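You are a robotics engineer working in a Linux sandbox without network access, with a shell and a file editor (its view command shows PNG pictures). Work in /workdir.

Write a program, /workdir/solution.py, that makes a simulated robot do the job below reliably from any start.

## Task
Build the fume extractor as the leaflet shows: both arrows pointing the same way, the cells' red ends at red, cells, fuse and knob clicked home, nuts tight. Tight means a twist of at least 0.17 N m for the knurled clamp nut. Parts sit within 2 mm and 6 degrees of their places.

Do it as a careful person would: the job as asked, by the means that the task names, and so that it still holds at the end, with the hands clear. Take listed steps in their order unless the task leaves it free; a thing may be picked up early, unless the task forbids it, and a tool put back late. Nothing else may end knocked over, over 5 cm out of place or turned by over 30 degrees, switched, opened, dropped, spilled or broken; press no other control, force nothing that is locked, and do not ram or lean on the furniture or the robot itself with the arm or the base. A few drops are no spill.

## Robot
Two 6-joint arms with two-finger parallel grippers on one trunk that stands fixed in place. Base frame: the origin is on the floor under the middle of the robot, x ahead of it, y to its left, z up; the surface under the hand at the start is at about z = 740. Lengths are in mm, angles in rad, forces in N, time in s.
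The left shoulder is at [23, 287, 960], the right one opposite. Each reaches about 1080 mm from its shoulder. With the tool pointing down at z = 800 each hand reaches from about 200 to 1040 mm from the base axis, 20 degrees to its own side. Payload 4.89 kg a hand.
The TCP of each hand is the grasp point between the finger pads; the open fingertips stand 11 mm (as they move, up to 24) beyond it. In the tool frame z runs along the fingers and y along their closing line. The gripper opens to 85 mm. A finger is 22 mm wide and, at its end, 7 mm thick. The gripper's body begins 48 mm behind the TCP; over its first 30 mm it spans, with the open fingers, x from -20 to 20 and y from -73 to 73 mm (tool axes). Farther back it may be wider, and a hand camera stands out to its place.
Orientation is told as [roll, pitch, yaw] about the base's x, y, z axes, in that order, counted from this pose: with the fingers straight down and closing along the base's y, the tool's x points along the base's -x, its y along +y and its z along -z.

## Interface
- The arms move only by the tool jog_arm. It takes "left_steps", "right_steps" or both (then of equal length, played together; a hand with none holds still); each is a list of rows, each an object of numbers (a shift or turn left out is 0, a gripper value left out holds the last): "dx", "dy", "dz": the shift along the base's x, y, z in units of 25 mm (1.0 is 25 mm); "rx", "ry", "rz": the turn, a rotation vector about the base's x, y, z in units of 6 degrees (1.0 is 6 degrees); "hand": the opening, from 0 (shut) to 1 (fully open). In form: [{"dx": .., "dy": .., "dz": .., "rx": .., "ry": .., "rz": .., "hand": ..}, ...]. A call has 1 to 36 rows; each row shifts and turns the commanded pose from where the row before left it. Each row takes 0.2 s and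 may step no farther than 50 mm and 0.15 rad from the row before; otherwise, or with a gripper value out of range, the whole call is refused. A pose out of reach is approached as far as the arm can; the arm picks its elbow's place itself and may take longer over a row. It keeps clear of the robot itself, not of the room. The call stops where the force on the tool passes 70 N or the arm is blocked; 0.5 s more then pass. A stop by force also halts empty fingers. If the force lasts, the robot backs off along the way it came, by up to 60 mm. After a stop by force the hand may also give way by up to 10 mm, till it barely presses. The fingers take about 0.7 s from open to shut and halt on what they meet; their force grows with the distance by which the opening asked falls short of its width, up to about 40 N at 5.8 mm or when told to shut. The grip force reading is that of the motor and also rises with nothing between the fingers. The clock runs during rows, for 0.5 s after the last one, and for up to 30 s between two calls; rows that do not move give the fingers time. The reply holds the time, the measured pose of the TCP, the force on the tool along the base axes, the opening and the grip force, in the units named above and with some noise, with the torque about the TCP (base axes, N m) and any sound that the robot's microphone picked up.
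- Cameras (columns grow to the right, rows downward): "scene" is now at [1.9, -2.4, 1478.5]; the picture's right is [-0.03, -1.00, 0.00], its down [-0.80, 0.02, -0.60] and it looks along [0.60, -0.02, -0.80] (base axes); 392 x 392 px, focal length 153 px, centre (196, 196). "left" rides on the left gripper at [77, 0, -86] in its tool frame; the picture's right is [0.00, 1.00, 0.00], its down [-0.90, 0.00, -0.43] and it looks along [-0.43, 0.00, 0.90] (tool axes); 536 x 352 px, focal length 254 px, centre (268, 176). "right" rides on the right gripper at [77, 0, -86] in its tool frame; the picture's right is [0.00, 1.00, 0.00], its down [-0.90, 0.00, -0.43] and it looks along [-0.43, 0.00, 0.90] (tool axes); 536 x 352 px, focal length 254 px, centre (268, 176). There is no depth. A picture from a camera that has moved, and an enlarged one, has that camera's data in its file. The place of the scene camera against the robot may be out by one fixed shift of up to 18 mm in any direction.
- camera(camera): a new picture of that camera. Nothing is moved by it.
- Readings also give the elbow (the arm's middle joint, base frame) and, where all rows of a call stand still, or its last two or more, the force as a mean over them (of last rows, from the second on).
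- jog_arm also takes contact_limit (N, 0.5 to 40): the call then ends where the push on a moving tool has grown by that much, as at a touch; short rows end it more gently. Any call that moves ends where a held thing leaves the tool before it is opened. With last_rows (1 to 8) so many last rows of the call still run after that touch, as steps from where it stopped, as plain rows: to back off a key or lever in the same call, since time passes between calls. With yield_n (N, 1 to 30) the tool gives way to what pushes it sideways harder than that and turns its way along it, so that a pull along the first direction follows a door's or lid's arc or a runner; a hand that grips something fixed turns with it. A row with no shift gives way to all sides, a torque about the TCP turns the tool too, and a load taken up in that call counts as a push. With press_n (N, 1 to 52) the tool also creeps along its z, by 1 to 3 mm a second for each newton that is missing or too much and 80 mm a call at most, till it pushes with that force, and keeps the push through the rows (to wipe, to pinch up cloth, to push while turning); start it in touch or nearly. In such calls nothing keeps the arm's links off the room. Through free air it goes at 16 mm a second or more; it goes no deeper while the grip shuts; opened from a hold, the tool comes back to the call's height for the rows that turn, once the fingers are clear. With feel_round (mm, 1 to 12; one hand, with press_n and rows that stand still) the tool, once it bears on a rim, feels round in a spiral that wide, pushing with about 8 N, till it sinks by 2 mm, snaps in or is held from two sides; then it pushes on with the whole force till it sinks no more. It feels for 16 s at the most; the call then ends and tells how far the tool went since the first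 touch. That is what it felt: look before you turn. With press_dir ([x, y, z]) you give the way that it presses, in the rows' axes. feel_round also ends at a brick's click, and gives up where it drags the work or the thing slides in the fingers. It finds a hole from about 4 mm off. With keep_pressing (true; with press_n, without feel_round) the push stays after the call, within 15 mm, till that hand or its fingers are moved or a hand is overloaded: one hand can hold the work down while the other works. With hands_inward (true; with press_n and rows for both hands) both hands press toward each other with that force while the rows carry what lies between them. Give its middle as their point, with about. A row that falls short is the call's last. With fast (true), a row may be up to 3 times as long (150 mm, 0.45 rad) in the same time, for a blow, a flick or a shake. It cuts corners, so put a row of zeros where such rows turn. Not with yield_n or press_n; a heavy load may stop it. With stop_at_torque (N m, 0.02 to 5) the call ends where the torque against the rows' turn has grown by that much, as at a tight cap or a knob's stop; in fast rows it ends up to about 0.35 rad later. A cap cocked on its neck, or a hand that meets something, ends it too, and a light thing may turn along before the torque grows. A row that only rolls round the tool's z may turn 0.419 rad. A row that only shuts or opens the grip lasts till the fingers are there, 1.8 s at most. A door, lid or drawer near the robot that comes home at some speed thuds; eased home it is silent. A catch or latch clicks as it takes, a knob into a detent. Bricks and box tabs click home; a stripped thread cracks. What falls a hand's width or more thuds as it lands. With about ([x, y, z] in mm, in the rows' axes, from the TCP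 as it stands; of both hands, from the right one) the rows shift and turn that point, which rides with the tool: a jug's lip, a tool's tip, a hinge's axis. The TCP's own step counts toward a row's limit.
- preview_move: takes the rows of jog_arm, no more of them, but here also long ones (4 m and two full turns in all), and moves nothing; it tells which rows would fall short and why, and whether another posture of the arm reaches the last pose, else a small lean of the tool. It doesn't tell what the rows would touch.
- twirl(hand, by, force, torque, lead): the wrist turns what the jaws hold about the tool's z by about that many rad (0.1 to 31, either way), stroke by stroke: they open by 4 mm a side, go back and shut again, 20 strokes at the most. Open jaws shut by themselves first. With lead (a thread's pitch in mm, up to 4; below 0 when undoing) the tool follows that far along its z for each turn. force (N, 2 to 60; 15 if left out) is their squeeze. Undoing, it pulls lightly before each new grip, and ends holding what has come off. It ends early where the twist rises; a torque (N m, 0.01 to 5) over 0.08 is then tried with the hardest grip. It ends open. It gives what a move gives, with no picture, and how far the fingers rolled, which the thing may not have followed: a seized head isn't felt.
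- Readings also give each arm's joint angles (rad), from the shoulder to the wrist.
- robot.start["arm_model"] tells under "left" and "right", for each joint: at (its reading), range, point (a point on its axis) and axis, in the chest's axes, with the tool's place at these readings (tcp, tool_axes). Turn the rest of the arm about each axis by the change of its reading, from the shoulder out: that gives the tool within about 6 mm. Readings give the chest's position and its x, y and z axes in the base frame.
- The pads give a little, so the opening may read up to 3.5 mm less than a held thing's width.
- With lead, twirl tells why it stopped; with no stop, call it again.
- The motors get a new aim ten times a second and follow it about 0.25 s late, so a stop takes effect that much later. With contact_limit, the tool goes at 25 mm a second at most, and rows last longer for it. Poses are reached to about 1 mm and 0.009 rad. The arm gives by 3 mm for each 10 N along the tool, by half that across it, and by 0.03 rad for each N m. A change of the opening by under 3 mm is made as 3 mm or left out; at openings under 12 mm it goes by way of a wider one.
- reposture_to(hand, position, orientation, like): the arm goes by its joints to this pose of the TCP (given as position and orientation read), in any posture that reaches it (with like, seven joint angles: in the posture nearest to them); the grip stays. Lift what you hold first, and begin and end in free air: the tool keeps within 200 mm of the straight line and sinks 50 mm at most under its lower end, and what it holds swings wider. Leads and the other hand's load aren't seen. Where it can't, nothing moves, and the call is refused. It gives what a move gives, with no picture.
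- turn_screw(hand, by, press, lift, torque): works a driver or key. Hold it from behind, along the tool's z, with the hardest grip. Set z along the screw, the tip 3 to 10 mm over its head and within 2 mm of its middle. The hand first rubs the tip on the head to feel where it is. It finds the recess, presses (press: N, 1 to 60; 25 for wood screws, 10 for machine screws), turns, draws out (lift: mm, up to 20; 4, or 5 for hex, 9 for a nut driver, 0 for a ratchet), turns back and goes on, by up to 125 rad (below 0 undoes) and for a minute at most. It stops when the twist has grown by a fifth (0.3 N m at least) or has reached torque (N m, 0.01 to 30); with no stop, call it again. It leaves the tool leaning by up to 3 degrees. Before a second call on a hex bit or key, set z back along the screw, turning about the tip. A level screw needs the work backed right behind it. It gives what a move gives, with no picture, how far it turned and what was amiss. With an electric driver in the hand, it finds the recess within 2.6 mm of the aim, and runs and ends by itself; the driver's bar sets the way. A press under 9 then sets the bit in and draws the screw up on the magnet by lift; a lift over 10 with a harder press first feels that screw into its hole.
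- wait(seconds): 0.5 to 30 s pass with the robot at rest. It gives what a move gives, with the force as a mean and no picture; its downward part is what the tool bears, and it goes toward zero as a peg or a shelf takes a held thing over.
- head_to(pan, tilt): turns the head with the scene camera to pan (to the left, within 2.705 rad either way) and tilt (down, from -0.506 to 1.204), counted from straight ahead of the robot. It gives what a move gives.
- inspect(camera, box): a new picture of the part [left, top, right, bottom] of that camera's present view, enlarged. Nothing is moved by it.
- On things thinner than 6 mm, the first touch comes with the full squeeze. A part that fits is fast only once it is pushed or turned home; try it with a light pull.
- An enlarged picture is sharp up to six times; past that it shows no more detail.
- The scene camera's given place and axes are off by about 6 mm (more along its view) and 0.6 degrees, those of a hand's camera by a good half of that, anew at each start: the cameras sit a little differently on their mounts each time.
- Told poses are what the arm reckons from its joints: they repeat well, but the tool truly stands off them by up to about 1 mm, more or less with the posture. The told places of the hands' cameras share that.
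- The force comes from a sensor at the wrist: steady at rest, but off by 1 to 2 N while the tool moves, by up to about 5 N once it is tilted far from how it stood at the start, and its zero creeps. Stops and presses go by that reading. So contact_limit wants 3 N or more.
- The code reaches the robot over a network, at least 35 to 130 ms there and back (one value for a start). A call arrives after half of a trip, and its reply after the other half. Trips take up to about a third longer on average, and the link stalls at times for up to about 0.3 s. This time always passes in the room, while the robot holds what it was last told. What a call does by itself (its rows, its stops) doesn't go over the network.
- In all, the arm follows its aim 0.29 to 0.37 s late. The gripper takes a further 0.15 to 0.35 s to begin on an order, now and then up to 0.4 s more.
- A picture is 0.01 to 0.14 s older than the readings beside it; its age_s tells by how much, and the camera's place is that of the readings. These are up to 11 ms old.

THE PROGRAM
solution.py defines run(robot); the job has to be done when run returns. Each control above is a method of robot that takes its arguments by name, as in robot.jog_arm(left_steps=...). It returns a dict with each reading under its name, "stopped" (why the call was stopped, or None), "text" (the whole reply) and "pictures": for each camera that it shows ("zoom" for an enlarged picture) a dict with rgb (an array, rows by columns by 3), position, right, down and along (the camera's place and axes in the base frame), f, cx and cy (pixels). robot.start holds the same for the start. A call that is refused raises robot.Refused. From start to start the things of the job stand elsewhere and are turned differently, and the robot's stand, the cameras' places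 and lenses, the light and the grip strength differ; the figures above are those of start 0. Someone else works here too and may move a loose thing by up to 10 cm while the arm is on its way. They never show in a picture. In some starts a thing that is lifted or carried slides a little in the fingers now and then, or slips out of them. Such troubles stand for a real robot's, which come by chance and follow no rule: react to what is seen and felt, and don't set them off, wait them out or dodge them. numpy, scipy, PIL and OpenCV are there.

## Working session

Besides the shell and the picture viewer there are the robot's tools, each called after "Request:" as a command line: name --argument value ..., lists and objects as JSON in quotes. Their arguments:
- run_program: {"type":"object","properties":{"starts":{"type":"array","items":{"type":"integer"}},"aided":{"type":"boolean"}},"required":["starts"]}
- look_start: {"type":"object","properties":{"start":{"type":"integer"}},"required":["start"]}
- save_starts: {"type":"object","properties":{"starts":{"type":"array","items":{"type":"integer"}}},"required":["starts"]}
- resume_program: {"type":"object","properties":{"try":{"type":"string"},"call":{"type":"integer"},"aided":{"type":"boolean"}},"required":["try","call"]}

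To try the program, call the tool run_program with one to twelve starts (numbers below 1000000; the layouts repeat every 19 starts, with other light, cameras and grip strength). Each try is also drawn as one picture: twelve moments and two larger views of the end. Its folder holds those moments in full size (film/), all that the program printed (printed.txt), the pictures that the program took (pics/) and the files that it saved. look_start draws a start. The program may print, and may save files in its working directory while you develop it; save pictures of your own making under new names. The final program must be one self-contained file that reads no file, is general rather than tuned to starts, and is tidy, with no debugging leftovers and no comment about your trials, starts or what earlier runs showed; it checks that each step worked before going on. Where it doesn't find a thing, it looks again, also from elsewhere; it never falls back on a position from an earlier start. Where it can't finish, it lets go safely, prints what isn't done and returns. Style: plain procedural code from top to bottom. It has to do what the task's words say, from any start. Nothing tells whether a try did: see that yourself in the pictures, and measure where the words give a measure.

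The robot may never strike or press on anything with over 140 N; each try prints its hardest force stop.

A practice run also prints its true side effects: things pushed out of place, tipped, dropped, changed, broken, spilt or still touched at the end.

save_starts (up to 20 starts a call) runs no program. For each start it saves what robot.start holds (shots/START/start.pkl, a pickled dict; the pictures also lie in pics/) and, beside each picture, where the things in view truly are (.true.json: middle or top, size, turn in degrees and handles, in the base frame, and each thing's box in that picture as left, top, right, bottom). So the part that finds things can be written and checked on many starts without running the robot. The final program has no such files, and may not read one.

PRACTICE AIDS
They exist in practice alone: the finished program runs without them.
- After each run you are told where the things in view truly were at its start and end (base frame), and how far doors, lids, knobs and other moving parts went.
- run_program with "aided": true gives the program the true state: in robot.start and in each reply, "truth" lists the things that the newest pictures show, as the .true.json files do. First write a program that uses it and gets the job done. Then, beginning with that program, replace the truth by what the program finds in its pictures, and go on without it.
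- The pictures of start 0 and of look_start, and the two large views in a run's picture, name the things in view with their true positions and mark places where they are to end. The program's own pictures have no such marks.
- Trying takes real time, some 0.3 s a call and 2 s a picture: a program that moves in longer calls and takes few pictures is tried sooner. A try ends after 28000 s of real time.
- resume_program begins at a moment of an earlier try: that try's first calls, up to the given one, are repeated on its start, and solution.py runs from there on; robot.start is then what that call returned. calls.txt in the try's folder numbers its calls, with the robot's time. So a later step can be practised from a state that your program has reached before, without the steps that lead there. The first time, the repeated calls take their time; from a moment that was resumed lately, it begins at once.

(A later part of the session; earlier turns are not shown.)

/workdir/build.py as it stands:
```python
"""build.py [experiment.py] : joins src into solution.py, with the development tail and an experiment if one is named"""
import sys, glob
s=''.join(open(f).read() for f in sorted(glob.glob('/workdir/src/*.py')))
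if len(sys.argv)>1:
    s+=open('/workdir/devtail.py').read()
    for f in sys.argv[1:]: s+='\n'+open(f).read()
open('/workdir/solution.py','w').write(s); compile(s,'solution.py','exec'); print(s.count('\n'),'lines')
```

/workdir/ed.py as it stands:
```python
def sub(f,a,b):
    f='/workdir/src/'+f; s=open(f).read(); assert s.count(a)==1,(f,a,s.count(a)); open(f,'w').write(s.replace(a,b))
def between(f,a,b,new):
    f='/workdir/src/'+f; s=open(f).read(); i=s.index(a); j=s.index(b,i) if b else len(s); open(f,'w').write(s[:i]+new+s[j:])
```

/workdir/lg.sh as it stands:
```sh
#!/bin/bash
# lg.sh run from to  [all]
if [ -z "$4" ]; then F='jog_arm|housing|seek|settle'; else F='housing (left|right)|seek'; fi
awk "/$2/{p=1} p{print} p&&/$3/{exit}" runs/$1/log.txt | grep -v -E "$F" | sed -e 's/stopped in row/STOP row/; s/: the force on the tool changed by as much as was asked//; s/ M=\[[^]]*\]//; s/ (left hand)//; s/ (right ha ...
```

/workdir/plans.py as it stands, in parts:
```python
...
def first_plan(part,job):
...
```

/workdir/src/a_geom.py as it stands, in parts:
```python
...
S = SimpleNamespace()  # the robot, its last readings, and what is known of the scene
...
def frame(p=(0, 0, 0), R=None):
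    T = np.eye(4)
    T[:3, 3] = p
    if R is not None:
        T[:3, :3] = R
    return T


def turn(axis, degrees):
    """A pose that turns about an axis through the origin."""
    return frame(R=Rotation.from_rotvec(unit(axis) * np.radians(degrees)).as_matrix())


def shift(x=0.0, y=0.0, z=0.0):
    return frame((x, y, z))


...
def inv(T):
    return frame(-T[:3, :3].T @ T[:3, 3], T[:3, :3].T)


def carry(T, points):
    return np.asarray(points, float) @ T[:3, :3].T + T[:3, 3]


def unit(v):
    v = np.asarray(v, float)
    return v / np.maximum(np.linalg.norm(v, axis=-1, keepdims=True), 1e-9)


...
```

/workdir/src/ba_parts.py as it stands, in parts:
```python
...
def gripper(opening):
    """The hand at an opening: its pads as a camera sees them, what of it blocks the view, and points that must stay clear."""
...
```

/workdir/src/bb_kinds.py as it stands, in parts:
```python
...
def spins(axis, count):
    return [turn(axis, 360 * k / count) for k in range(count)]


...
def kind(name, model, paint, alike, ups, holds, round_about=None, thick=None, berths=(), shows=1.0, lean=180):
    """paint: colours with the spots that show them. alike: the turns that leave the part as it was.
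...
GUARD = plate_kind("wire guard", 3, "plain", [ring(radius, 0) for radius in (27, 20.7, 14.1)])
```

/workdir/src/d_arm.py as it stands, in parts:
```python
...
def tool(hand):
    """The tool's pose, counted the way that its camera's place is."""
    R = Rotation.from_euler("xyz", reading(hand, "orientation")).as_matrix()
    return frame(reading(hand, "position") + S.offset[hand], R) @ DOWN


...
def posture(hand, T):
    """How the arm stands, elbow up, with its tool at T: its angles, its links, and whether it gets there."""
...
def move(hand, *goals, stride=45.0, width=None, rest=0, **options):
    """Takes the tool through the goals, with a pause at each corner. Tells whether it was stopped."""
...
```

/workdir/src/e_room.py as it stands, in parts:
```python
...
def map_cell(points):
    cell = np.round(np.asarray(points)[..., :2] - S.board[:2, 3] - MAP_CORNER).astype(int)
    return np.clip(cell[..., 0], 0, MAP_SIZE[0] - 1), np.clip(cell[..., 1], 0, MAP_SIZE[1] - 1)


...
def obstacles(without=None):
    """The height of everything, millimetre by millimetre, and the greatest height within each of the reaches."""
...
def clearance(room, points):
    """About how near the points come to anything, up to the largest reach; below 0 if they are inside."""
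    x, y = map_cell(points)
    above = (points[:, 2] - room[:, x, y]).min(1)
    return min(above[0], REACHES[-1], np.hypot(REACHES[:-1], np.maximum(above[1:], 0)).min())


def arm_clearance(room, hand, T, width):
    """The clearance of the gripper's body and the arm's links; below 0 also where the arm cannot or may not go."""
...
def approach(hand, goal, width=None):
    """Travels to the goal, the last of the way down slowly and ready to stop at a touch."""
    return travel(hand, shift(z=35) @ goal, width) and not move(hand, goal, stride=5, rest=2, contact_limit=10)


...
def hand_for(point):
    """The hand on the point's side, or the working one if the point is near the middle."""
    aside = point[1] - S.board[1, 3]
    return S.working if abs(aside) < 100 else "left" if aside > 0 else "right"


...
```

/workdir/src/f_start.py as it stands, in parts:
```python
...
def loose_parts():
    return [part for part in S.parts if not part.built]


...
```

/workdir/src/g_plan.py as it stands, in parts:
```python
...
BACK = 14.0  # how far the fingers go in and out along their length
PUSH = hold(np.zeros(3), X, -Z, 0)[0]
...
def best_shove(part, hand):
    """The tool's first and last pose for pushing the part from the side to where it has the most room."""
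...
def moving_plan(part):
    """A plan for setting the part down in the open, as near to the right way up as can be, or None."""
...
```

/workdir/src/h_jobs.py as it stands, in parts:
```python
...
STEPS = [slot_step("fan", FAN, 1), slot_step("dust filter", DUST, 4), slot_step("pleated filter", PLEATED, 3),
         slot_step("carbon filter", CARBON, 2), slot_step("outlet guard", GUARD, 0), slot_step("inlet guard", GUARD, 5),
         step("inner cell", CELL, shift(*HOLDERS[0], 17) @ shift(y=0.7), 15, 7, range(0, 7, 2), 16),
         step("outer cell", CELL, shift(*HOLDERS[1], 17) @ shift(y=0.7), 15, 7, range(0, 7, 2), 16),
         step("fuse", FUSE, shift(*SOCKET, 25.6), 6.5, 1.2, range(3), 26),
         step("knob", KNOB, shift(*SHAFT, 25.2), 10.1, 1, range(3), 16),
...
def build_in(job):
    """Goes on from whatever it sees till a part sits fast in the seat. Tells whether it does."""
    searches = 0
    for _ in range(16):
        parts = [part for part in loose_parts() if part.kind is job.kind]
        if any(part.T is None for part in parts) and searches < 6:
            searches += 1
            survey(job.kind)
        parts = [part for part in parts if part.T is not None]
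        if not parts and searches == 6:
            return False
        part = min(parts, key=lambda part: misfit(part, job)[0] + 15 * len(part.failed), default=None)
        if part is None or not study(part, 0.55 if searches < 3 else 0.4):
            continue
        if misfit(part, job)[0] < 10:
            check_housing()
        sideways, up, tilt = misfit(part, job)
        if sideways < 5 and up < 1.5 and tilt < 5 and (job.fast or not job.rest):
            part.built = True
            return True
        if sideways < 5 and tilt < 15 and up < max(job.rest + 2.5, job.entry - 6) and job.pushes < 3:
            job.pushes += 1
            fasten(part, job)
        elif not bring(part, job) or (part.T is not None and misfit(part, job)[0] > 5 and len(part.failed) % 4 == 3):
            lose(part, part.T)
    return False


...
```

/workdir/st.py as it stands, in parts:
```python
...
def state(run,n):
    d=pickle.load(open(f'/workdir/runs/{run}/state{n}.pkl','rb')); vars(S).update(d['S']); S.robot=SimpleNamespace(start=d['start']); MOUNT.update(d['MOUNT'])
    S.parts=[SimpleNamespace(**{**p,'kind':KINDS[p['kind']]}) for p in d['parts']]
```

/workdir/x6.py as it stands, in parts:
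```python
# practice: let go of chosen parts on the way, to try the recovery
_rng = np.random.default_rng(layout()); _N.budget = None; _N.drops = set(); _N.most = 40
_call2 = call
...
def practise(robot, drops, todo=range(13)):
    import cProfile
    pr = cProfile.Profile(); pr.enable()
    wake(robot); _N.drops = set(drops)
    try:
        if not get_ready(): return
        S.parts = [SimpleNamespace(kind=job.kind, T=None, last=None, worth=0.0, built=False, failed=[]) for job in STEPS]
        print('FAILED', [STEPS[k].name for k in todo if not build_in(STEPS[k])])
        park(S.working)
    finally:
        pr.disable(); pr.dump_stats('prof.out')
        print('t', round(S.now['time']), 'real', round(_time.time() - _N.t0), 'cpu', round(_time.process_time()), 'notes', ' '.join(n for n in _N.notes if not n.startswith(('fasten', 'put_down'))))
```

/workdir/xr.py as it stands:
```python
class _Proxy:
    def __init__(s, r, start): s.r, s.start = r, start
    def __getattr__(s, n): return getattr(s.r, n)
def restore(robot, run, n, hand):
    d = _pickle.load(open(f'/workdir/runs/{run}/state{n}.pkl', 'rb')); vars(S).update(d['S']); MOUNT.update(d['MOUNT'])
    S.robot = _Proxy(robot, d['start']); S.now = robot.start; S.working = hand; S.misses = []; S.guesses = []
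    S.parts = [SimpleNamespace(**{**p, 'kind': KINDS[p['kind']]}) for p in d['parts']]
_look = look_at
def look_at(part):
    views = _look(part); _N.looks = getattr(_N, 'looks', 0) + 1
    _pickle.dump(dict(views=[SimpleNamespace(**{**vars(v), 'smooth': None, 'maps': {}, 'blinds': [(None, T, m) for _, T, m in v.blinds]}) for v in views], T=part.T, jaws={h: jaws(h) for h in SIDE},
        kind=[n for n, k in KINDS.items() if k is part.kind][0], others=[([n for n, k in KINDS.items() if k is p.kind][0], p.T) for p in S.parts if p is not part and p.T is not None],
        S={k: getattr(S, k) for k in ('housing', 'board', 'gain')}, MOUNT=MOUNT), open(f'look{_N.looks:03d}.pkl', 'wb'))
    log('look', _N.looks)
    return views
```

```bash
cd /workdir && cat scatter.py st.py plans.py off.py | head -150
```

```text
exec(open('/workdir/st.py').read())
rng=np.random.default_rng(int(sys.argv[1])); n=int(sys.argv[2])
def drop(kind,part):
    room=obstacles(part)[0]
    while True:
        p=carry(S.board,(rng.uniform(-260,140),rng.uniform(-270,270),0)); p[2]=room[map_cell(p)]
        if p[2]>S.board[2,3]+1: continue
        up=kind.ups[rng.integers(len(kind.ups))]
        rest=turn(Z,rng.uniform(0,360))@upright(up)@frame(-kind.middle); T=frame(p-Z*carry(rest,kind.model.hull)[:,2].min())@rest
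        pts=carry(T,kind.crust)
        if (pts[:,2]+0.2>room[map_cell(pts)]).all() and clearance(obstacles(part)[:], shift(z=0)[:3,3]+pts+Z*3)<3.0+1e9: 
            near=cv2.distanceTransform((room<p[2]+2).astype(np.uint8),cv2.DIST_L2,3)[map_cell(pts)].min()
            if near<15: return T,near
for name in sys.argv[3:]:
  kind=KINDS[name]; res=[]
  for i in range(n):
    k=rng.choice([19,20,22,23,24,25,30,32,33,37]); surveyed(k)
    job=next(j for j in STEPS if j.kind is kind)
    for j in STEPS:
        if j is job: break
        p=next(p for p in loose_parts() if p.kind is j.kind); p.T=S.housing@j.seat; p.built=True
    part=next(p for p in loose_parts() if p.kind is kind); part.T,near=drop(kind,part)
    at=carry(inv(S.board)@part.T,kind.middle); up=part.T[2,:3]; o=follow(part,job); ok=o[-1].startswith('direct'); res.append(len(o) if ok else 0)
    if not ok or len(o)>3: print(name,k,np.round(at).astype(int),np.round(up,1),round(float(near)),' '.join(o),flush=True)
  print(name,np.bincount(res),flush=True)
exec(open("/workdir/plans.py").read().rsplit("if __"+"name__",1)[0])
def state(run,n):
    d=pickle.load(open(f'/workdir/runs/{run}/state{n}.pkl','rb')); vars(S).update(d['S']); S.robot=SimpleNamespace(start=d['start']); MOUNT.update(d['MOUNT'])
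    S.parts=[SimpleNamespace(**{**p,'kind':KINDS[p['kind']]}) for p in d['parts']]
"""offline: follow the planner from surveyed poses"""
exec(open('/workdir/bench.py').read().split("if __name__")[0])
def first_plan(part,job):
    holds = [way for way in job.kind.holds if job.kind is not NUT or coaxial(way.G)]
    kind=job.kind; T=levelled(kind,part.T)
    p=best_plan(part,variants(kind,T),variants(kind,S.housing@job.seat),job.shorts,holds)
    if p: return 'direct',p,None
    for spare, up in itertools.product((False, True), kind.ups):
        poses, holds = ([T], spare_holds(kind, T)) if spare else (variants(kind, T), kind.holds)
        p = best_plan(part, poses, resting_poses(part, up), range(3), holds)
        if p: return ('spare' if spare else 'over'),p,up
    return 'NONE',None,None
def follow(part,job):
    out=[]
    for _ in range(5):
        t=time.time(); how,p,up=first_plan(part,job)
        out.append(how+(f'({p.hand[0]},{p.cost:.0f},{time.time()-t:.0f}s)' if p else ''))
        if how=='NONE':
            t=time.time(); a,b=best_shove(part,'right')
            if a is not None: part.T=frame((b-a)[:3,3])@part.T; out[-1]=f'shove{(b-a)[:2,3].round().tolist()}({time.time()-t:.0f}s)'; continue
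        if how in('direct','NONE'): break
        near=part.T[:3,3]; part.T=None; room=obstacles()
        for u in job.kind.ups:
            r=best_reach(room,p.hand,resting_poses(part,u),p.way,range(0,12,2))
            if r.cost<np.inf: break
        part.T=r.P; out[-1]+=f'→{np.round(carry(inv(S.board)@r.P,job.kind.middle)[:2]).astype(int).tolist()}{np.round(r.P[2,:3],1).tolist()}'
    return out
def surveyed(k):
    f=f'/tmp/surv{k}.pkl'; setup(k); B.all=[]; B.k=k
    if not os.path.exists(f):
        survey(FAN); pickle.dump(([p.T for p in S.parts],S.cloth),open(f,'wb'))
    Ts,S.cloth=pickle.load(open(f,'rb'))
    for p,T in zip(S.parts,Ts): p.T=T
if __name__=='__main__':
  for k in sys.argv[1:]:
    surveyed(k); print('==',k,int(k)%19)
    for job in STEPS:
        part=next(p for p in loose_parts() if p.kind is job.kind)
        at=carry(inv(S.board)@part.T,job.kind.middle); up=part.T[2,:3]
        o=follow(part,job)
        if len(o)>1 or 'NONE' in o[0] or float(o[0].split(',')[1])>30: print(f'  {job.name:15s}',np.round(at).astype(int),np.round(up,1),' '.join(o),flush=True)
        part.T=S.housing@job.seat; part.built=True
"""offline: load everything and a saved survey"""
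import glob, os, time, pickle, json, sys
for _f in sorted(glob.glob('/workdir/src/*.py')): exec(compile(open(_f).read(),_f,'exec'))
np.set_printoptions(suppress=True,precision=2,linewidth=200)
import dv
def load(run):
    m,H,g,views=pickle.load(open(f'/workdir/runs/{run}/survey.pkl','rb')); MOUNT.update(m); dv.MOUNT.update(m)
    S.housing=S.board=H; S.parts=[]; S.held=None; S.cloth=np.zeros(MAP_SIZE,np.float32)
    for v in views: v.blinds=[(gripper(85).whole if m==2.0 else gripper(85).blind,T,m) for _,T,m in v.blinds]
    return views
def truth(k):
    th={}
    for f in glob.glob(f'/workdir/shots/{k%19}/pics/*.true.json'):
        for t in json.load(open(f))['things']: th[(t['name'],tuple(t['centre']))]=t
    return list(th.values())
KINDS={'fan':FAN,'dust':DUST,'pleated':PLEATED,'carbon':CARBON,'guard':GUARD,'cell':CELL,'fuse':FUSE,'knob':KNOB,'cover':COVER,'nut':NUT}
```

```bash
cd /workdir && cat > /tmp/e2.py <<'EOF'
exec(open('/workdir/ed.py').read())
between('g_plan.py','def best_shove(part, hand):','def moving_plan(part):','''def best_shove(part, hand):
    """The way to slide the part to where it has the most room, or None: pushed from the side, or, a plate, drawn by its top."""
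    room, crowded, fingers = obstacles(part), obstacles(), gripper(0).fingers
    points, floor = carry(shift(z=1.5) @ part.T, part.kind.crust), cv2.erode(room[0], np.ones((3, 3)))
    foot = np.r_[points.mean(0)[:2], points[:, 2].min()]
    spaces = [cv2.distanceTransform((room[0] < level).astype(np.uint8), cv2.DIST_L2, 3) for level in (foot[2], foot[2] + 40)]
    ways = [(False, 0), (False, -6), (False, 6)] + [(True, 0)] * (bool(part.kind.thick) and abs(part.T[2, 1]) > 0.8)
    options = []
    for heading, spin, (drawn, aside) in itertools.product(spins(Z, 24), spins(Z, 4), ways):
        way = heading[:3, 0]
        back = ((points - foot) @ way).min()
        spots = [shift(z=up) for up in range(2, 50, 3)] if drawn else [shift(back - gap, aside) for gap in (8, 10, 13)]
        starts = (frame(foot) @ heading @ spot @ spin @ PUSH.G for spot in spots)
        start = next((T for T in starts if clearance(crowded, carry(T, fingers)) > 1.2), None)
        for length in range(0, 0 if start is None else 30 if drawn else 60, 5):
            T, moved = frame(length * way) @ start, points + length * way
            if ((moved[:, 2] < floor[map_cell(moved)]).any() or (floor[map_cell(moved.mean(0))] < floor[map_cell(foot)] - 2 and not drawn)
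                    or clearance(room, carry(T, fingers)) < 1 or arm_clearance(room, hand, T, 0) < 2):
                break
            gain = sum(min(space[map_cell(moved)].min(), most) for space, most in zip(spaces, (25, 45)))
            cost = length / 20 + abs(aside) / 3 + abs(posture(hand, T).angles[3]) + 3 * drawn
            options += [SimpleNamespace(worth=gain - cost, start=start, way=length * way, drawn=drawn)] * (length >= 10)
    return max(options, key=lambda option: option.worth, default=None)


def shove(part):
    """Slides a part that the fingers cannot get round into the open. Tells whether it found a way."""
    hand = hand_for(part.T[:3, 3])
    plan = best_shove(part, hand)
    if plan is not None and approach(hand, plan.start, 0):
        if plan.drawn:
            move(hand, shift(z=-12) @ plan.start, stride=1, contact_limit=3)
            move(hand, frame(plan.way) @ tool(hand), stride=2, press_n=4, press_dir=[0, 0, -1])
        else:
            move(hand, frame(plan.way) @ plan.start, stride=2, contact_limit=5)
        part.T = frame((tool(hand) - plan.start)[:3, 3] * (1, 1, 0)) @ part.T
        move(hand, frame(BACK * Z - 3 * unit(plan.way) * (not plan.drawn)) @ tool(hand), stride=7)
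    return plan is not None


''')
EOF
python3 /tmp/e2.py && cat > x7.py <<'EOF'
def run(robot):
    restore(robot, '018_start45', 4, 'right'); _N.most = 2
    guards = [p for p in loose_parts() if p.kind is GUARD]
    part = min(guards, key=lambda p: carry(inv(S.board), p.T[:3, 3])[0] if p.T is not None else -999)
    part.T = part.last = S.board @ shift(-47.4, 22.5, 17.7) @ turn(X, 68)
    print([carry(inv(S.board), p.T[:3, 3]) if p.T is not None else None for p in guards])
    try: print(build_in(STEPS[4]))
    finally: print('t', round(S.now['time']), 'cpu', round(_time.process_time()), 'notes', ' '.join(_N.notes))
EOF
cat > /tmp/t.py <<'EOF'
exec(open('/workdir/st.py').read())
state('018_start45',4); S.working='right'
print([(p.kind.name, p.T is not None and np.round(carry(inv(S.board),p.T[:3,3]))) for p in S.parts])
guards = [p for p in loose_parts() if p.kind is GUARD]
part=guards[0]; part.T = S.board @ shift(-47.4, 22.5, 17.7) @ turn(X, 68); print(part.T[2,:3])
t=time.time(); p=best_shove(part,'right'); print(p, time.time()-t)
part.T=frame(p.way)@part.T; print(first_plan(part,STEPS[4])[0])
EOF
python3 /tmp/t.py; python3 build.py xr.py x7.py
```

```text
[('fan', array([ 32., -36.,  35.])), ('dust filter', array([32., 45., 35.])), ('pleated filter', array([32., 21., 35.])), ('carbon filter', False), ('wire guard', array([-80., 159.,  30.])), ('wire guard', array([ 65., 160.,  30.])), ('cell', array([ -77., -159.,   13.])), ('cell', array([ -37., -159.,   13.])), ('fuse', array([-210.,   99.,   -7.])), ('knob', array([-137.,  -80.,    1.])), ('cover', array([  66., -160.,    9.])), ('nut', array([-171., -221.,  -10.])), ('nut', array([-173., -143.,  -10.]))]
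[0.   0.93 0.37]
1851 linesTraceback (most recent call last):
  File "/tmp/t.py", line 6, in <module>
    t=time.time(); p=best_shove(part,'right'); print(p, time.time()-t)
                     ~~~~~~~~~~^^^^^^^^^^^^^^
  File "/workdir/src/g_plan.py", line 202, in best_shove
    ways = [(False, 0), (False, -6), (False, 6)] + [(True, 0)] * (bool(part.kind.thick) and abs(part.T[2, 1]) > 0.8)
                                                   ~~~~~~~~~~~~^~~~~~~~~~~~~~~~~~~~~~~~~~~~~~~~~~~~~~~~~~~~~~~~~~~~~
TypeError: can't multiply sequence by non-int of type 'numpy.bool'
```

```bash
cd /workdir && python3 - <<'EOF'
exec(open('/workdir/ed.py').read())
sub('g_plan.py','''    ways = [(False, 0), (False, -6), (False, 6)] + [(True, 0)] * (bool(part.kind.thick) and abs(part.T[2, 1]) > 0.8)
''','''    flat = part.kind.thick and abs(part.T[2, 1]) > 0.8
    ways = [(False, 0), (False, -6), (False, 6)] + ([(True, 0)] if flat else [])
''')
EOF
python3 /tmp/t.py | tail -8; python3 build.py xr.py x7.py
```

```text
[('fan', array([ 32., -36.,  35.])), ('dust filter', array([32., 45., 35.])), ('pleated filter', array([32., 21., 35.])), ('carbon filter', False), ('wire guard', array([-80., 159.,  30.])), ('wire guard', array([ 65., 160.,  30.])), ('cell', array([ -77., -159.,   13.])), ('cell', array([ -37., -159.,   13.])), ('fuse', array([-210.,   99.,   -7.])), ('knob', array([-137.,  -80.,    1.])), ('cover', array([  66., -160.,    9.])), ('nut', array([-171., -221.,  -10.])), ('nut', array([-173., -143.,  -10.]))]
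[0.   0.93 0.37]
namespace(worth=np.float64(32.44696497803748), start=array([[ -1.  ,   0.  ,   0.  , 626.17],
       [  0.  ,   1.  ,   0.  ,  67.43],
       [  0.  ,   0.  ,  -1.  , 800.43],
       [  0.  ,   0.  ,   0.  ,   1.  ]]), way=array([-25.,   0.,   0.]), drawn=True) 0.9212841987609863
direct
1852 lines
```

Request:
resume_program --try "018_start45" --call 692

```text
start 45: the program ran to its end; ended at 1394 s after 128 calls; force stops 0; side effects: none; picture: runs/021_start45/film.png
truly, at the start (base frame, mm): wire guard middle [593.0, 205.0, 780.0], turned 0.0 degrees; dust filter middle [695.0, 205.0, 780.0], turned 0.0 degrees; pleated filter middle [785.0, 205.0, 780.0], turned 0.0 degrees; carbon filter middle [549.0, 205.0, 780.0], turned 0.0 degrees; fan insert middle [643.0, 205.0, 780.0], turned 0.0 degrees; wire guard middle [739.0, 205.0, 780.0], turned 0.0 degrees; duct cover middle [739.0, -115.0, 771.0], turned 0.0 degrees; lithium cell middle [635.0, -115.0, 763.0], turned -90.0 degrees; knurled clamp nut middle [500.0, -98.0, 748.0], turned 120.0 degrees; lithium cell middle [595.0, -115.0, 763.0], turned -90.0 degrees; knurled clamp nut middle [501.0, -176.0, 748.0], turned -64.0 degrees; flat fuse middle [467.0, 135.0, 742.0], turned 17.0 degrees; speed control knob middle [536.0, -35.0, 758.0], turned 6.0 degrees; yellow towel middle [661.0, 431.0, 762.0], its own corners [[713.0, 542.0, 747.0], [617.0, 530.0, 741.0], [600.0, 473.0, 749.0], [739.0, 339.0, 741.0]], 20% lying open; extractor housing middle [673.0, 45.0, 787.0], turned -90.0 degrees; extractor kit board middle [671.0, 45.0, 752.0], turned -90.0 degrees
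truly, at the end (base frame, mm): wire guard middle [704.0, -18.0, 785.0], turned -90.0 degrees; dust filter middle [705.0, 90.0, 785.0], turned 89.0 degrees; pleated filter middle [705.0, 67.0, 785.0], turned 90.0 degrees; carbon filter middle [704.0, -5.0, 832.0], turned -90.0 degrees; fan insert middle [705.0, 10.0, 785.0], turned -90.0 degrees; wire guard middle [739.0, 205.0, 780.0], turned 0.0 degrees; duct cover middle [739.0, -115.0, 771.0], turned 0.0 degrees; lithium cell middle [635.0, -115.0, 763.0], turned -90.0 degrees; lithium cell middle [595.0, -115.0, 763.0], turned -90.0 degrees; flat fuse middle [467.0, 135.0, 742.0], turned 17.0 degrees; speed control knob middle [536.0, -35.0, 758.0], turned 6.0 degrees; extractor housing middle [673.0, 45.0, 787.0], turned -90.0 degrees; extractor kit board middle [671.0, 45.0, 752.0], turned -90.0 degrees; extractor leaflet middle [941.0, 13.0, 873.0], turned -89.0 degrees; yellow towel middle [661.0, 431.0, 762.0], its own corners [[713.0, 542.0, 747.0], [617.0, 530.0, 741.0], [600.0, 473.0, 749.0], [739.0, 339.0, 741.0]], 20% lying open
[array([-47.4,  22.5,  17.7]), array([ 65.38, 159.91,  30.01])]
True
t 1391 cpu 73 notes shove(wire guard) rearrange(wire guard) shove(wire guard) rearrange(wire guard) shove(wire guard) rearrange(wire guard) shove(wire guard) rearrange(wire guard) shove(wire guard) rearrange(wire guard) shove(wire guard) rearrange(wire guard) shove(wire guard) rearrange(wire guard)
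```

```bash
cd /workdir && W=200 ./lg.sh 021_start45 '=======' 'done' all | grep -v -E "settle|look|recognise.*(0\.[0-9]s)" | head -90
```

```text
[1117.4 c0] ======= outlet guard
[1117.4 c0] >> study wire guard
[1121.5 c1]    jog_arm 14  r p=[-76.1  21.  122.9] o=[  0.2 -14.7  -0.2] F=[0.7, 0.8, 1.0] w=85.3 g=0.0 
[1125.3 c3]    jog_arm 14  r p=[-46.9  51.7 121.5] o=[ -0.2 -15.3 -90. ] F=[-0.2, 1.2, 1.3] w=85.3 g=0.1 
[1125.3 c4] recognise wire guard 2 w 0.82 sup 0.85 col 0.96 n 787 at [-47.58  22.34  17.3 ] up [0.   0.92 0.38] 2.7s o003_r_wire_guard.jpg
[1125.3 c4] << study True
[1125.3 c4] plan wire guard 0.4s None
[1125.3 c4] >> rearrange wire guard
[1125.3 c4] plan wire guard 0.1s None
[1125.3 c4] plan wire guard 0.1s None
[1125.3 c4] plan wire guard 0.5s None
[1125.3 c4] plan wire guard 0.5s None
[1125.3 c4] >> shove wire guard
[1135.9 c5]    jog_arm 18  r p=[-48.3  21.   97.9] o=[ 0.2  0.1 45.2] F=[0.1, 0.5, 1.3] w=0.0 g=36.7 
[1136.9 c6]    jog_arm 1  r p=[-47.5  22.1  84. ] o=[-0.1 -0.1 44.7] F=[0.4, 0.1, 0.7] w=0.0 g=35.8 
[1139.6 c7]    jog_arm 10 {'cl': 10} r p=[-47.6  21.9  48.5] o=[ 0.   0.  45.3] F=[0.9, 0.7, 1.1] w=0.0 g=36.3 
[1141.5 c8]    jog_arm 12 {'cl': 3} r p=[-47.6  22.2  45.2] o=[ 0.   0.  45.3] F=[1.2, 1.3, 2.2] w=0.0 g=36.2 STOP row 7
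[1143.3 c9]    jog_arm 5 {'press_n': 4} r p=[-41.2  29.   42.6] o=[ 0.   0.  44.8] F=[0.3, 0.3, 1.3] w=0.0 g=36.7 
[1144.4 c10]    jog_arm 2  r p=[-41.1  29.1  56.8] o=[ 0.   0.  44.8] F=[0.3, 0.6, 0.9] w=0.0 g=36.4 
[1144.4 c10] << shove True
[1144.4 c10] << rearrange True
[1144.4 c10] >> study wire guard
[1145.8 c11]    jog_arm 1  r p=[-41.3  29.   72. ] o=[ 0.   0.  44.8] F=[0.6, 0.3, 0.4] w=0.0 g=35.7 
[1148.2 c12]    jog_arm 8  r p=[-69.2  28.8 121.5] o=[  0.  -15.    0.1] F=[0.1, 0.4, 0.5] w=0.0 g=36.1 
[1152.0 c14]    jog_arm 14  r p=[-41.7  57.8 122.2] o=[ -0.1 -15.  -90. ] F=[0.6, 0.8, 1.2] w=0.0 g=36.2 
[1152.0 c15] recognise wire guard 2 w 0.77 sup 0.81 col 0.95 n 763 at [-47.47  22.65  17.38] up [-0.38  0.92 -0.  ] 2.8s o006_r_wire_guard.jpg
[1159.6 c16]    jog_arm 14  r p=[-76.3  22.3 122.1] o=[  0.1 -15.    0.1] F=[0.2, 1.0, 1.1] w=0.0 g=36.4 
[1163.4 c18]    jog_arm 14  r p=[-47.5  51.  122.1] o=[  0.1 -14.9 -90.2] F=[0.2, 0.9, 1.3] w=0.0 g=36.3 
[1163.4 c19] recognise wire guard 2 w 0.78 sup 0.81 col 0.96 n 787 at [-47.23  22.35  17.21] up [0.   0.92 0.38] 2.9s o009_r_wire_guard.jpg
[1163.4 c19] << study True
[1163.4 c19] plan wire guard 0.2s None
[1163.4 c19] >> rearrange wire guard
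[1163.4 c19] plan wire guard 0.2s None
[1163.4 c19] plan wire guard 0.2s None
[1163.4 c19] plan wire guard 0.5s None
[1163.4 c19] plan wire guard 0.5s None
[1163.4 c19] >> shove wire guard
[1174.1 c20]    jog_arm 18  r p=[-46.5  23.5  82.7] o=[ 0.   0.2 44.9] F=[0.5, 0.8, 0.9] w=0.0 g=36.4 
[1176.6 c21]    jog_arm 9 {'cl': 10} r p=[-47.4  22.   48.1] o=[-0.1  0.2 45. ] F=[0.3, 0.9, 1.2] w=0.0 g=36.2 
[1178.4 c22]    jog_arm 12 {'cl': 3} r p=[-47.2  21.9  45.4] o=[-0.4 -0.2 44.9] F=[0.8, 1.3, 2.4] w=0.0 g=36.8 STOP row 6
[1180.2 c23]    jog_arm 5 {'press_n': 4} r p=[-40.7  28.9  43.1] o=[-0.4 -0.2 45. ] F=[0.0, 0.2, 1.2] w=0.0 g=35.9 
[1181.3 c24]    jog_arm 2  r p=[-40.9  28.6  57.5] o=[-0.4 -0.2 44.9] F=[0.7, 0.4, 0.6] w=0.0 g=35.6 
[1181.3 c24] << shove True
[1181.3 c24] << rearrange True
[1181.3 c24] >> study wire guard
[1182.7 c25]    jog_arm 1  r p=[-41.1  28.7  72.3] o=[-0.4 -0.2 44.9] F=[0.3, 0.6, 1.0] w=0.0 g=36.0 
[1185.0 c26]    jog_arm 8  r p=[-69.5  29.9 121.8] o=[  0.2 -15.2   0.4] F=[0.4, 0.8, 0.2] w=0.0 g=36.2 
[1188.8 c28]    jog_arm 14  r p=[-40.6  57.  121.9] o=[  0.1 -14.9 -90.2] F=[0.6, 0.6, 1.4] w=0.0 g=36.6 
[1188.8 c29] recognise wire guard 2 w 0.79 sup 0.82 col 0.96 n 765 at [-47.49  22.73  17.51] up [-0.    0.92  0.38] 2.8s o012_r_wire_guard.jpg
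[1196.4 c30]    jog_arm 14  r p=[-75.2  21.7 121.9] o=[ -0.2 -15.    0.2] F=[0.3, 0.4, 1.5] w=0.0 g=35.9 
[1200.2 c32]    jog_arm 14  r p=[-47.5  51.9 121.7] o=[  0.4 -14.7 -90. ] F=[0.6, 0.9, 1.9] w=0.0 g=36.4 
[1200.2 c33] recognise wire guard 2 w 0.83 sup 0.86 col 0.96 n 788 at [-47.39  22.57  17.39] up [-0.    0.92  0.38] 2.8s o015_r_wire_guard.jpg
[1200.2 c33] << study True
[1200.2 c33] plan wire guard 0.2s None
[1200.2 c33] >> rearrange wire guard
[1200.2 c33] plan wire guard 0.2s None
[1200.2 c33] plan wire guard 0.2s None
[1200.2 c33] plan wire guard 0.5s None
[1200.2 c33] plan wire guard 0.5s None
[1200.2 c33] >> shove wire guard
[1209.7 c34]    jog_arm 12  r p=[-47.6  22.3  83.1] o=[-0.3 -0.1  0. ] F=[0.6, 0.8, 0.8] w=0.0 g=36.0 
[1212.2 c35]    jog_arm 9 {'cl': 10} r p=[-47.6  22.3  48.8] o=[ 0.1  0.  -0.1] F=[0.3, 0.5, 1.3] w=0.0 g=36.3 
[1214.8 c36]    jog_arm 13 {'cl': 3} r p=[-47.4  22.4  42.6] o=[ 0.1  0.  -0.1] F=[1.0, 0.5, 2.2] w=0.0 g=35.8 STOP row 10
[1218.2 c37]    jog_arm 13 {'press_n': 4} r p=[-71.8  22.1  42.6] o=[ 0.2 -0.1 -0.1] F=[1.9, 1.4, 3.1] w=0.0 g=36.6 
[1219.3 c38]    jog_arm 2  r p=[-72.4  22.3  55.4] o=[ 0.1  0.  -0.1] F=[0.3, 0.9, 1.1] w=0.0 g=35.9 
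[1219.3 c38] << shove True
[1219.3 c38] << rearrange True
[1219.3 c38] >> study wire guard
[1220.7 c39]    jog_arm 1  r p=[-72.4  21.9  70.4] o=[ 0.1  0.  -0.1] F=[0.4, 0.5, 0.5] w=0.0 g=36.3 
[1222.3 c40]    jog_arm 4  r p=[-99.9  22.3 122.3] o=[ -0.2 -15.    0.3] F=[-0.2, 0.8, 1.1] w=0.0 g=36.1 
[1226.1 c42]    jog_arm 14  r p=[-71.3  50.5 121.4] o=[  0.3 -15.  -90.1] F=[1.0, 0.7, 1.6] w=0.0 g=36.5 
[1226.1 c43] recognise wire guard 2 w 0.83 sup 0.83 col 1.00 n 742 at [-51.7   21.52  17.82] up [0.01 0.93 0.38] 2.5s o018_r_wire_guard.jpg
[1226.1 c43] << study True
[1226.1 c43] plan wire guard 0.2s None
[1226.1 c43] >> rearrange wire guard
[1226.1 c43] plan wire guard 0.2s None
[1226.1 c43] plan wire guard 0.2s None
[1226.1 c43] plan wire guard 0.5s None
[1226.1 c43] plan wire guard 0.5s None
[1226.1 c43] >> shove wire guard
[1235.2 c44]    jog_arm 12  r p=[-52.6  21.8  83.9] o=[ 0.  -0.2 -0.1] F=[0.4, 0.5, 0.9] w=0.0 g=36.1 
[1237.8 c45]    jog_arm 9 {'cl': 10} r p=[-52.2  21.   49.1] o=[-0.1  0.2 -0.1] F=[0.3, 0.6, 1.1] w=0.0 g=36.0 
[1240.3 c46]    jog_arm 13 {'cl': 3} r p=[-51.7  21.4  43.4] o=[-0.1 -0.1  0.2] F=[1.4, 0.5, 2.6] w=0.0 g=36.4 STOP row 10
[1243.6 c47]    jog_arm 13 {'press_n': 4} r p=[-75.8  20.6  43.3] o=[ 0.  -0.2  0.2] F=[2.7, 1.6, 3.9] w=0.0 g=36.3 
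[1244.8 c48]    jog_arm 2  r p=[-76.6  20.8  55.9] o=[ 0.  -0.1  0.2] F=[0.2, 0.0, 1.2] w=0.0 g=36.4 
[1244.8 c48] << shove True
[1244.8 c48] << rearrange True
[1244.8 c48] >> study wire guard
[1246.2 c49]    jog_arm 1  r p=[-76.6  20.7  71.5] o=[ 0.  -0.1  0.2] F=[0.2, 0.5, 1.3] w=0.0 g=36.0 
[1247.7 c50]    jog_arm 4  r p=[-104.1   20.9  122.3] o=[  0.1 -15.   -0.3] F=[0.8, 0.2, 1.2] w=0.0 g=36.4 
```

```bash
cd /workdir && W=200 ./lg.sh 021_start45 '=======' 'done' all | grep -E "press_n|'cl': 3|recognise.* [1-9]\.[0-9]s|take|plan.*cost" | tail -32
```

```text
[1125.3 c4] recognise wire guard 2 w 0.82 sup 0.85 col 0.96 n 787 at [-47.58  22.34  17.3 ] up [0.   0.92 0.38] 2.7s o003_r_wire_guard.jpg
[1141.5 c8]    jog_arm 12 {'cl': 3} r p=[-47.6  22.2  45.2] o=[ 0.   0.  45.3] F=[1.2, 1.3, 2.2] w=0.0 g=36.2 STOP row 7
[1143.3 c9]    jog_arm 5 {'press_n': 4} r p=[-41.2  29.   42.6] o=[ 0.   0.  44.8] F=[0.3, 0.3, 1.3] w=0.0 g=36.7 
[1152.0 c15] recognise wire guard 2 w 0.77 sup 0.81 col 0.95 n 763 at [-47.47  22.65  17.38] up [-0.38  0.92 -0.  ] 2.8s o006_r_wire_guard.jpg
[1163.4 c19] recognise wire guard 2 w 0.78 sup 0.81 col 0.96 n 787 at [-47.23  22.35  17.21] up [0.   0.92 0.38] 2.9s o009_r_wire_guard.jpg
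[1178.4 c22]    jog_arm 12 {'cl': 3} r p=[-47.2  21.9  45.4] o=[-0.4 -0.2 44.9] F=[0.8, 1.3, 2.4] w=0.0 g=36.8 STOP row 6
[1180.2 c23]    jog_arm 5 {'press_n': 4} r p=[-40.7  28.9  43.1] o=[-0.4 -0.2 45. ] F=[0.0, 0.2, 1.2] w=0.0 g=35.9 
[1188.8 c29] recognise wire guard 2 w 0.79 sup 0.82 col 0.96 n 765 at [-47.49  22.73  17.51] up [-0.    0.92  0.38] 2.8s o012_r_wire_guard.jpg
[1200.2 c33] recognise wire guard 2 w 0.83 sup 0.86 col 0.96 n 788 at [-47.39  22.57  17.39] up [-0.    0.92  0.38] 2.8s o015_r_wire_guard.jpg
[1214.8 c36]    jog_arm 13 {'cl': 3} r p=[-47.4  22.4  42.6] o=[ 0.1  0.  -0.1] F=[1.0, 0.5, 2.2] w=0.0 g=35.8 STOP row 10
[1218.2 c37]    jog_arm 13 {'press_n': 4} r p=[-71.8  22.1  42.6] o=[ 0.2 -0.1 -0.1] F=[1.9, 1.4, 3.1] w=0.0 g=36.6 
[1226.1 c43] recognise wire guard 2 w 0.83 sup 0.83 col 1.00 n 742 at [-51.7   21.52  17.82] up [0.01 0.93 0.38] 2.5s o018_r_wire_guard.jpg
[1240.3 c46]    jog_arm 13 {'cl': 3} r p=[-51.7  21.4  43.4] o=[-0.1 -0.1  0.2] F=[1.4, 0.5, 2.6] w=0.0 g=36.4 STOP row 10
[1243.6 c47]    jog_arm 13 {'press_n': 4} r p=[-75.8  20.6  43.3] o=[ 0.  -0.2  0.2] F=[2.7, 1.6, 3.9] w=0.0 g=36.3 
[1251.5 c53] recognise wire guard 2 w 0.83 sup 0.85 col 0.98 n 799 at [-54.63  19.04  18.5 ] up [0.05 0.93 0.37] 2.6s o021_r_wire_guard.jpg
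[1265.8 c56]    jog_arm 12 {'cl': 3} r p=[-54.5  18.9  44.1] o=[0.  0.  0.1] F=[0.5, 0.9, 2.3] w=0.0 g=36.3 STOP row 8
[1267.6 c57]    jog_arm 5 {'press_n': 4} r p=[-54.1  28.8  41.4] o=[0.  0.  0.1] F=[0.4, 0.5, 0.9] w=0.0 g=36.1 
[1275.5 c63] recognise wire guard 2 w 0.83 sup 0.83 col 1.00 n 790 at [-54.51  19.    18.45] up [0.05 0.93 0.38] 2.9s o024_r_wire_guard.jpg
[1290.1 c66]    jog_arm 12 {'cl': 3} r p=[-54.6  19.5  43.9] o=[0.  0.2 0.1] F=[0.7, 0.5, 1.9] w=0.0 g=36.3 STOP row 8
[1291.8 c67]    jog_arm 5 {'press_n': 4} r p=[-54.9  29.3  41.6] o=[0.  0.2 0.1] F=[0.2, 0.0, 1.2] w=0.0 g=36.5 
[1299.8 c73] recognise wire guard 2 w 0.82 sup 0.83 col 0.99 n 792 at [-54.69  19.22  18.92] up [0.05 0.92 0.38] 2.7s o027_r_wire_guard.jpg
[1314.0 c76]    jog_arm 12 {'cl': 3} r p=[-55.5  19.3  44.3] o=[-0.1  0.2  0.1] F=[0.6, 0.6, 2.6] w=0.0 g=36.2 STOP row 8
[1317.4 c77]    jog_arm 13 {'press_n': 4} r p=[-79.3  18.5  44. ] o=[0.  0.1 0.1] F=[2.4, 0.7, 4.5] w=0.0 g=36.5 
[1325.3 c83] recognise wire guard 2 w 0.84 sup 0.86 col 0.97 n 807 at [-57.12  17.32  19.39] up [0.07 0.93 0.37] 2.6s o030_r_wire_guard.jpg
[1325.3 c83] plan wire guard 0.5s cost 86.4 right hold 5/6 take 9.1 short 0 wide 72
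[1325.3 c83] >> take wire guard
[1344.3 c89]    jog_arm 15 {'cl': 3} r p=[-62.7  -3.6  40.4] o=[ -4.7 -28.3  81.6] F=[-0.3, -0.3, 1.0] w=72.4 g=0.0 
[1349.2 c92] << take True
[1390.6 c127] recognise wire guard 2 w 0.63 sup 0.71 col 0.89 n 402 at [ 31.69 -61.9   34.77] up [-0.   -0.05  1.  ] 2.5s o044_r_wire_guard.jpg
```

```bash
cd /workdir && python3 - <<'EOF'
exec(open('/workdir/ed.py').read())
sub('g_plan.py','''    points, floor = carry(shift(z=1.5) @ part.T, part.kind.crust), cv2.erode(room[0], np.ones((3, 3)))
''','''    flat = part.kind.thick and abs(part.T[2, 1]) > 0.8
    points, floor = carry(shift(z=3 if flat else 1.5) @ part.T, part.kind.crust), cv2.erode(room[0], np.ones((3, 3)))
''')
sub('g_plan.py','''    flat = part.kind.thick and abs(part.T[2, 1]) > 0.8
    ways =''','''    ways =''')
sub('h_jobs.py','for _ in range(16):','for _ in range(24):')
s=open('/workdir/x6.py').read()
s=s.replace("_N.most = 40","_N.most = 12")
s=s.replace("print('FAILED', [STEPS[k].name for k in todo if not build_in(STEPS[k])])","print('FAILED', next((STEPS[k].name for k in todo if not build_in(STEPS[k])), None))")
open('/workdir/x6.py','w').write(s)
open('/workdir/x8.py','w').write('''def run(robot):
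    drops = set(_rng.choice(6, 2, replace=False).tolist()) | {int(_rng.choice([6, 7])), int(_rng.choice([8, 9])), 10, int(_rng.choice([11, 12]))}
    print('drops', sorted(drops)); practise(robot, drops)
''')
EOF
cp -r src src_old5; python3 build.py x6.py x8.py
```

```text
1865 lines
```

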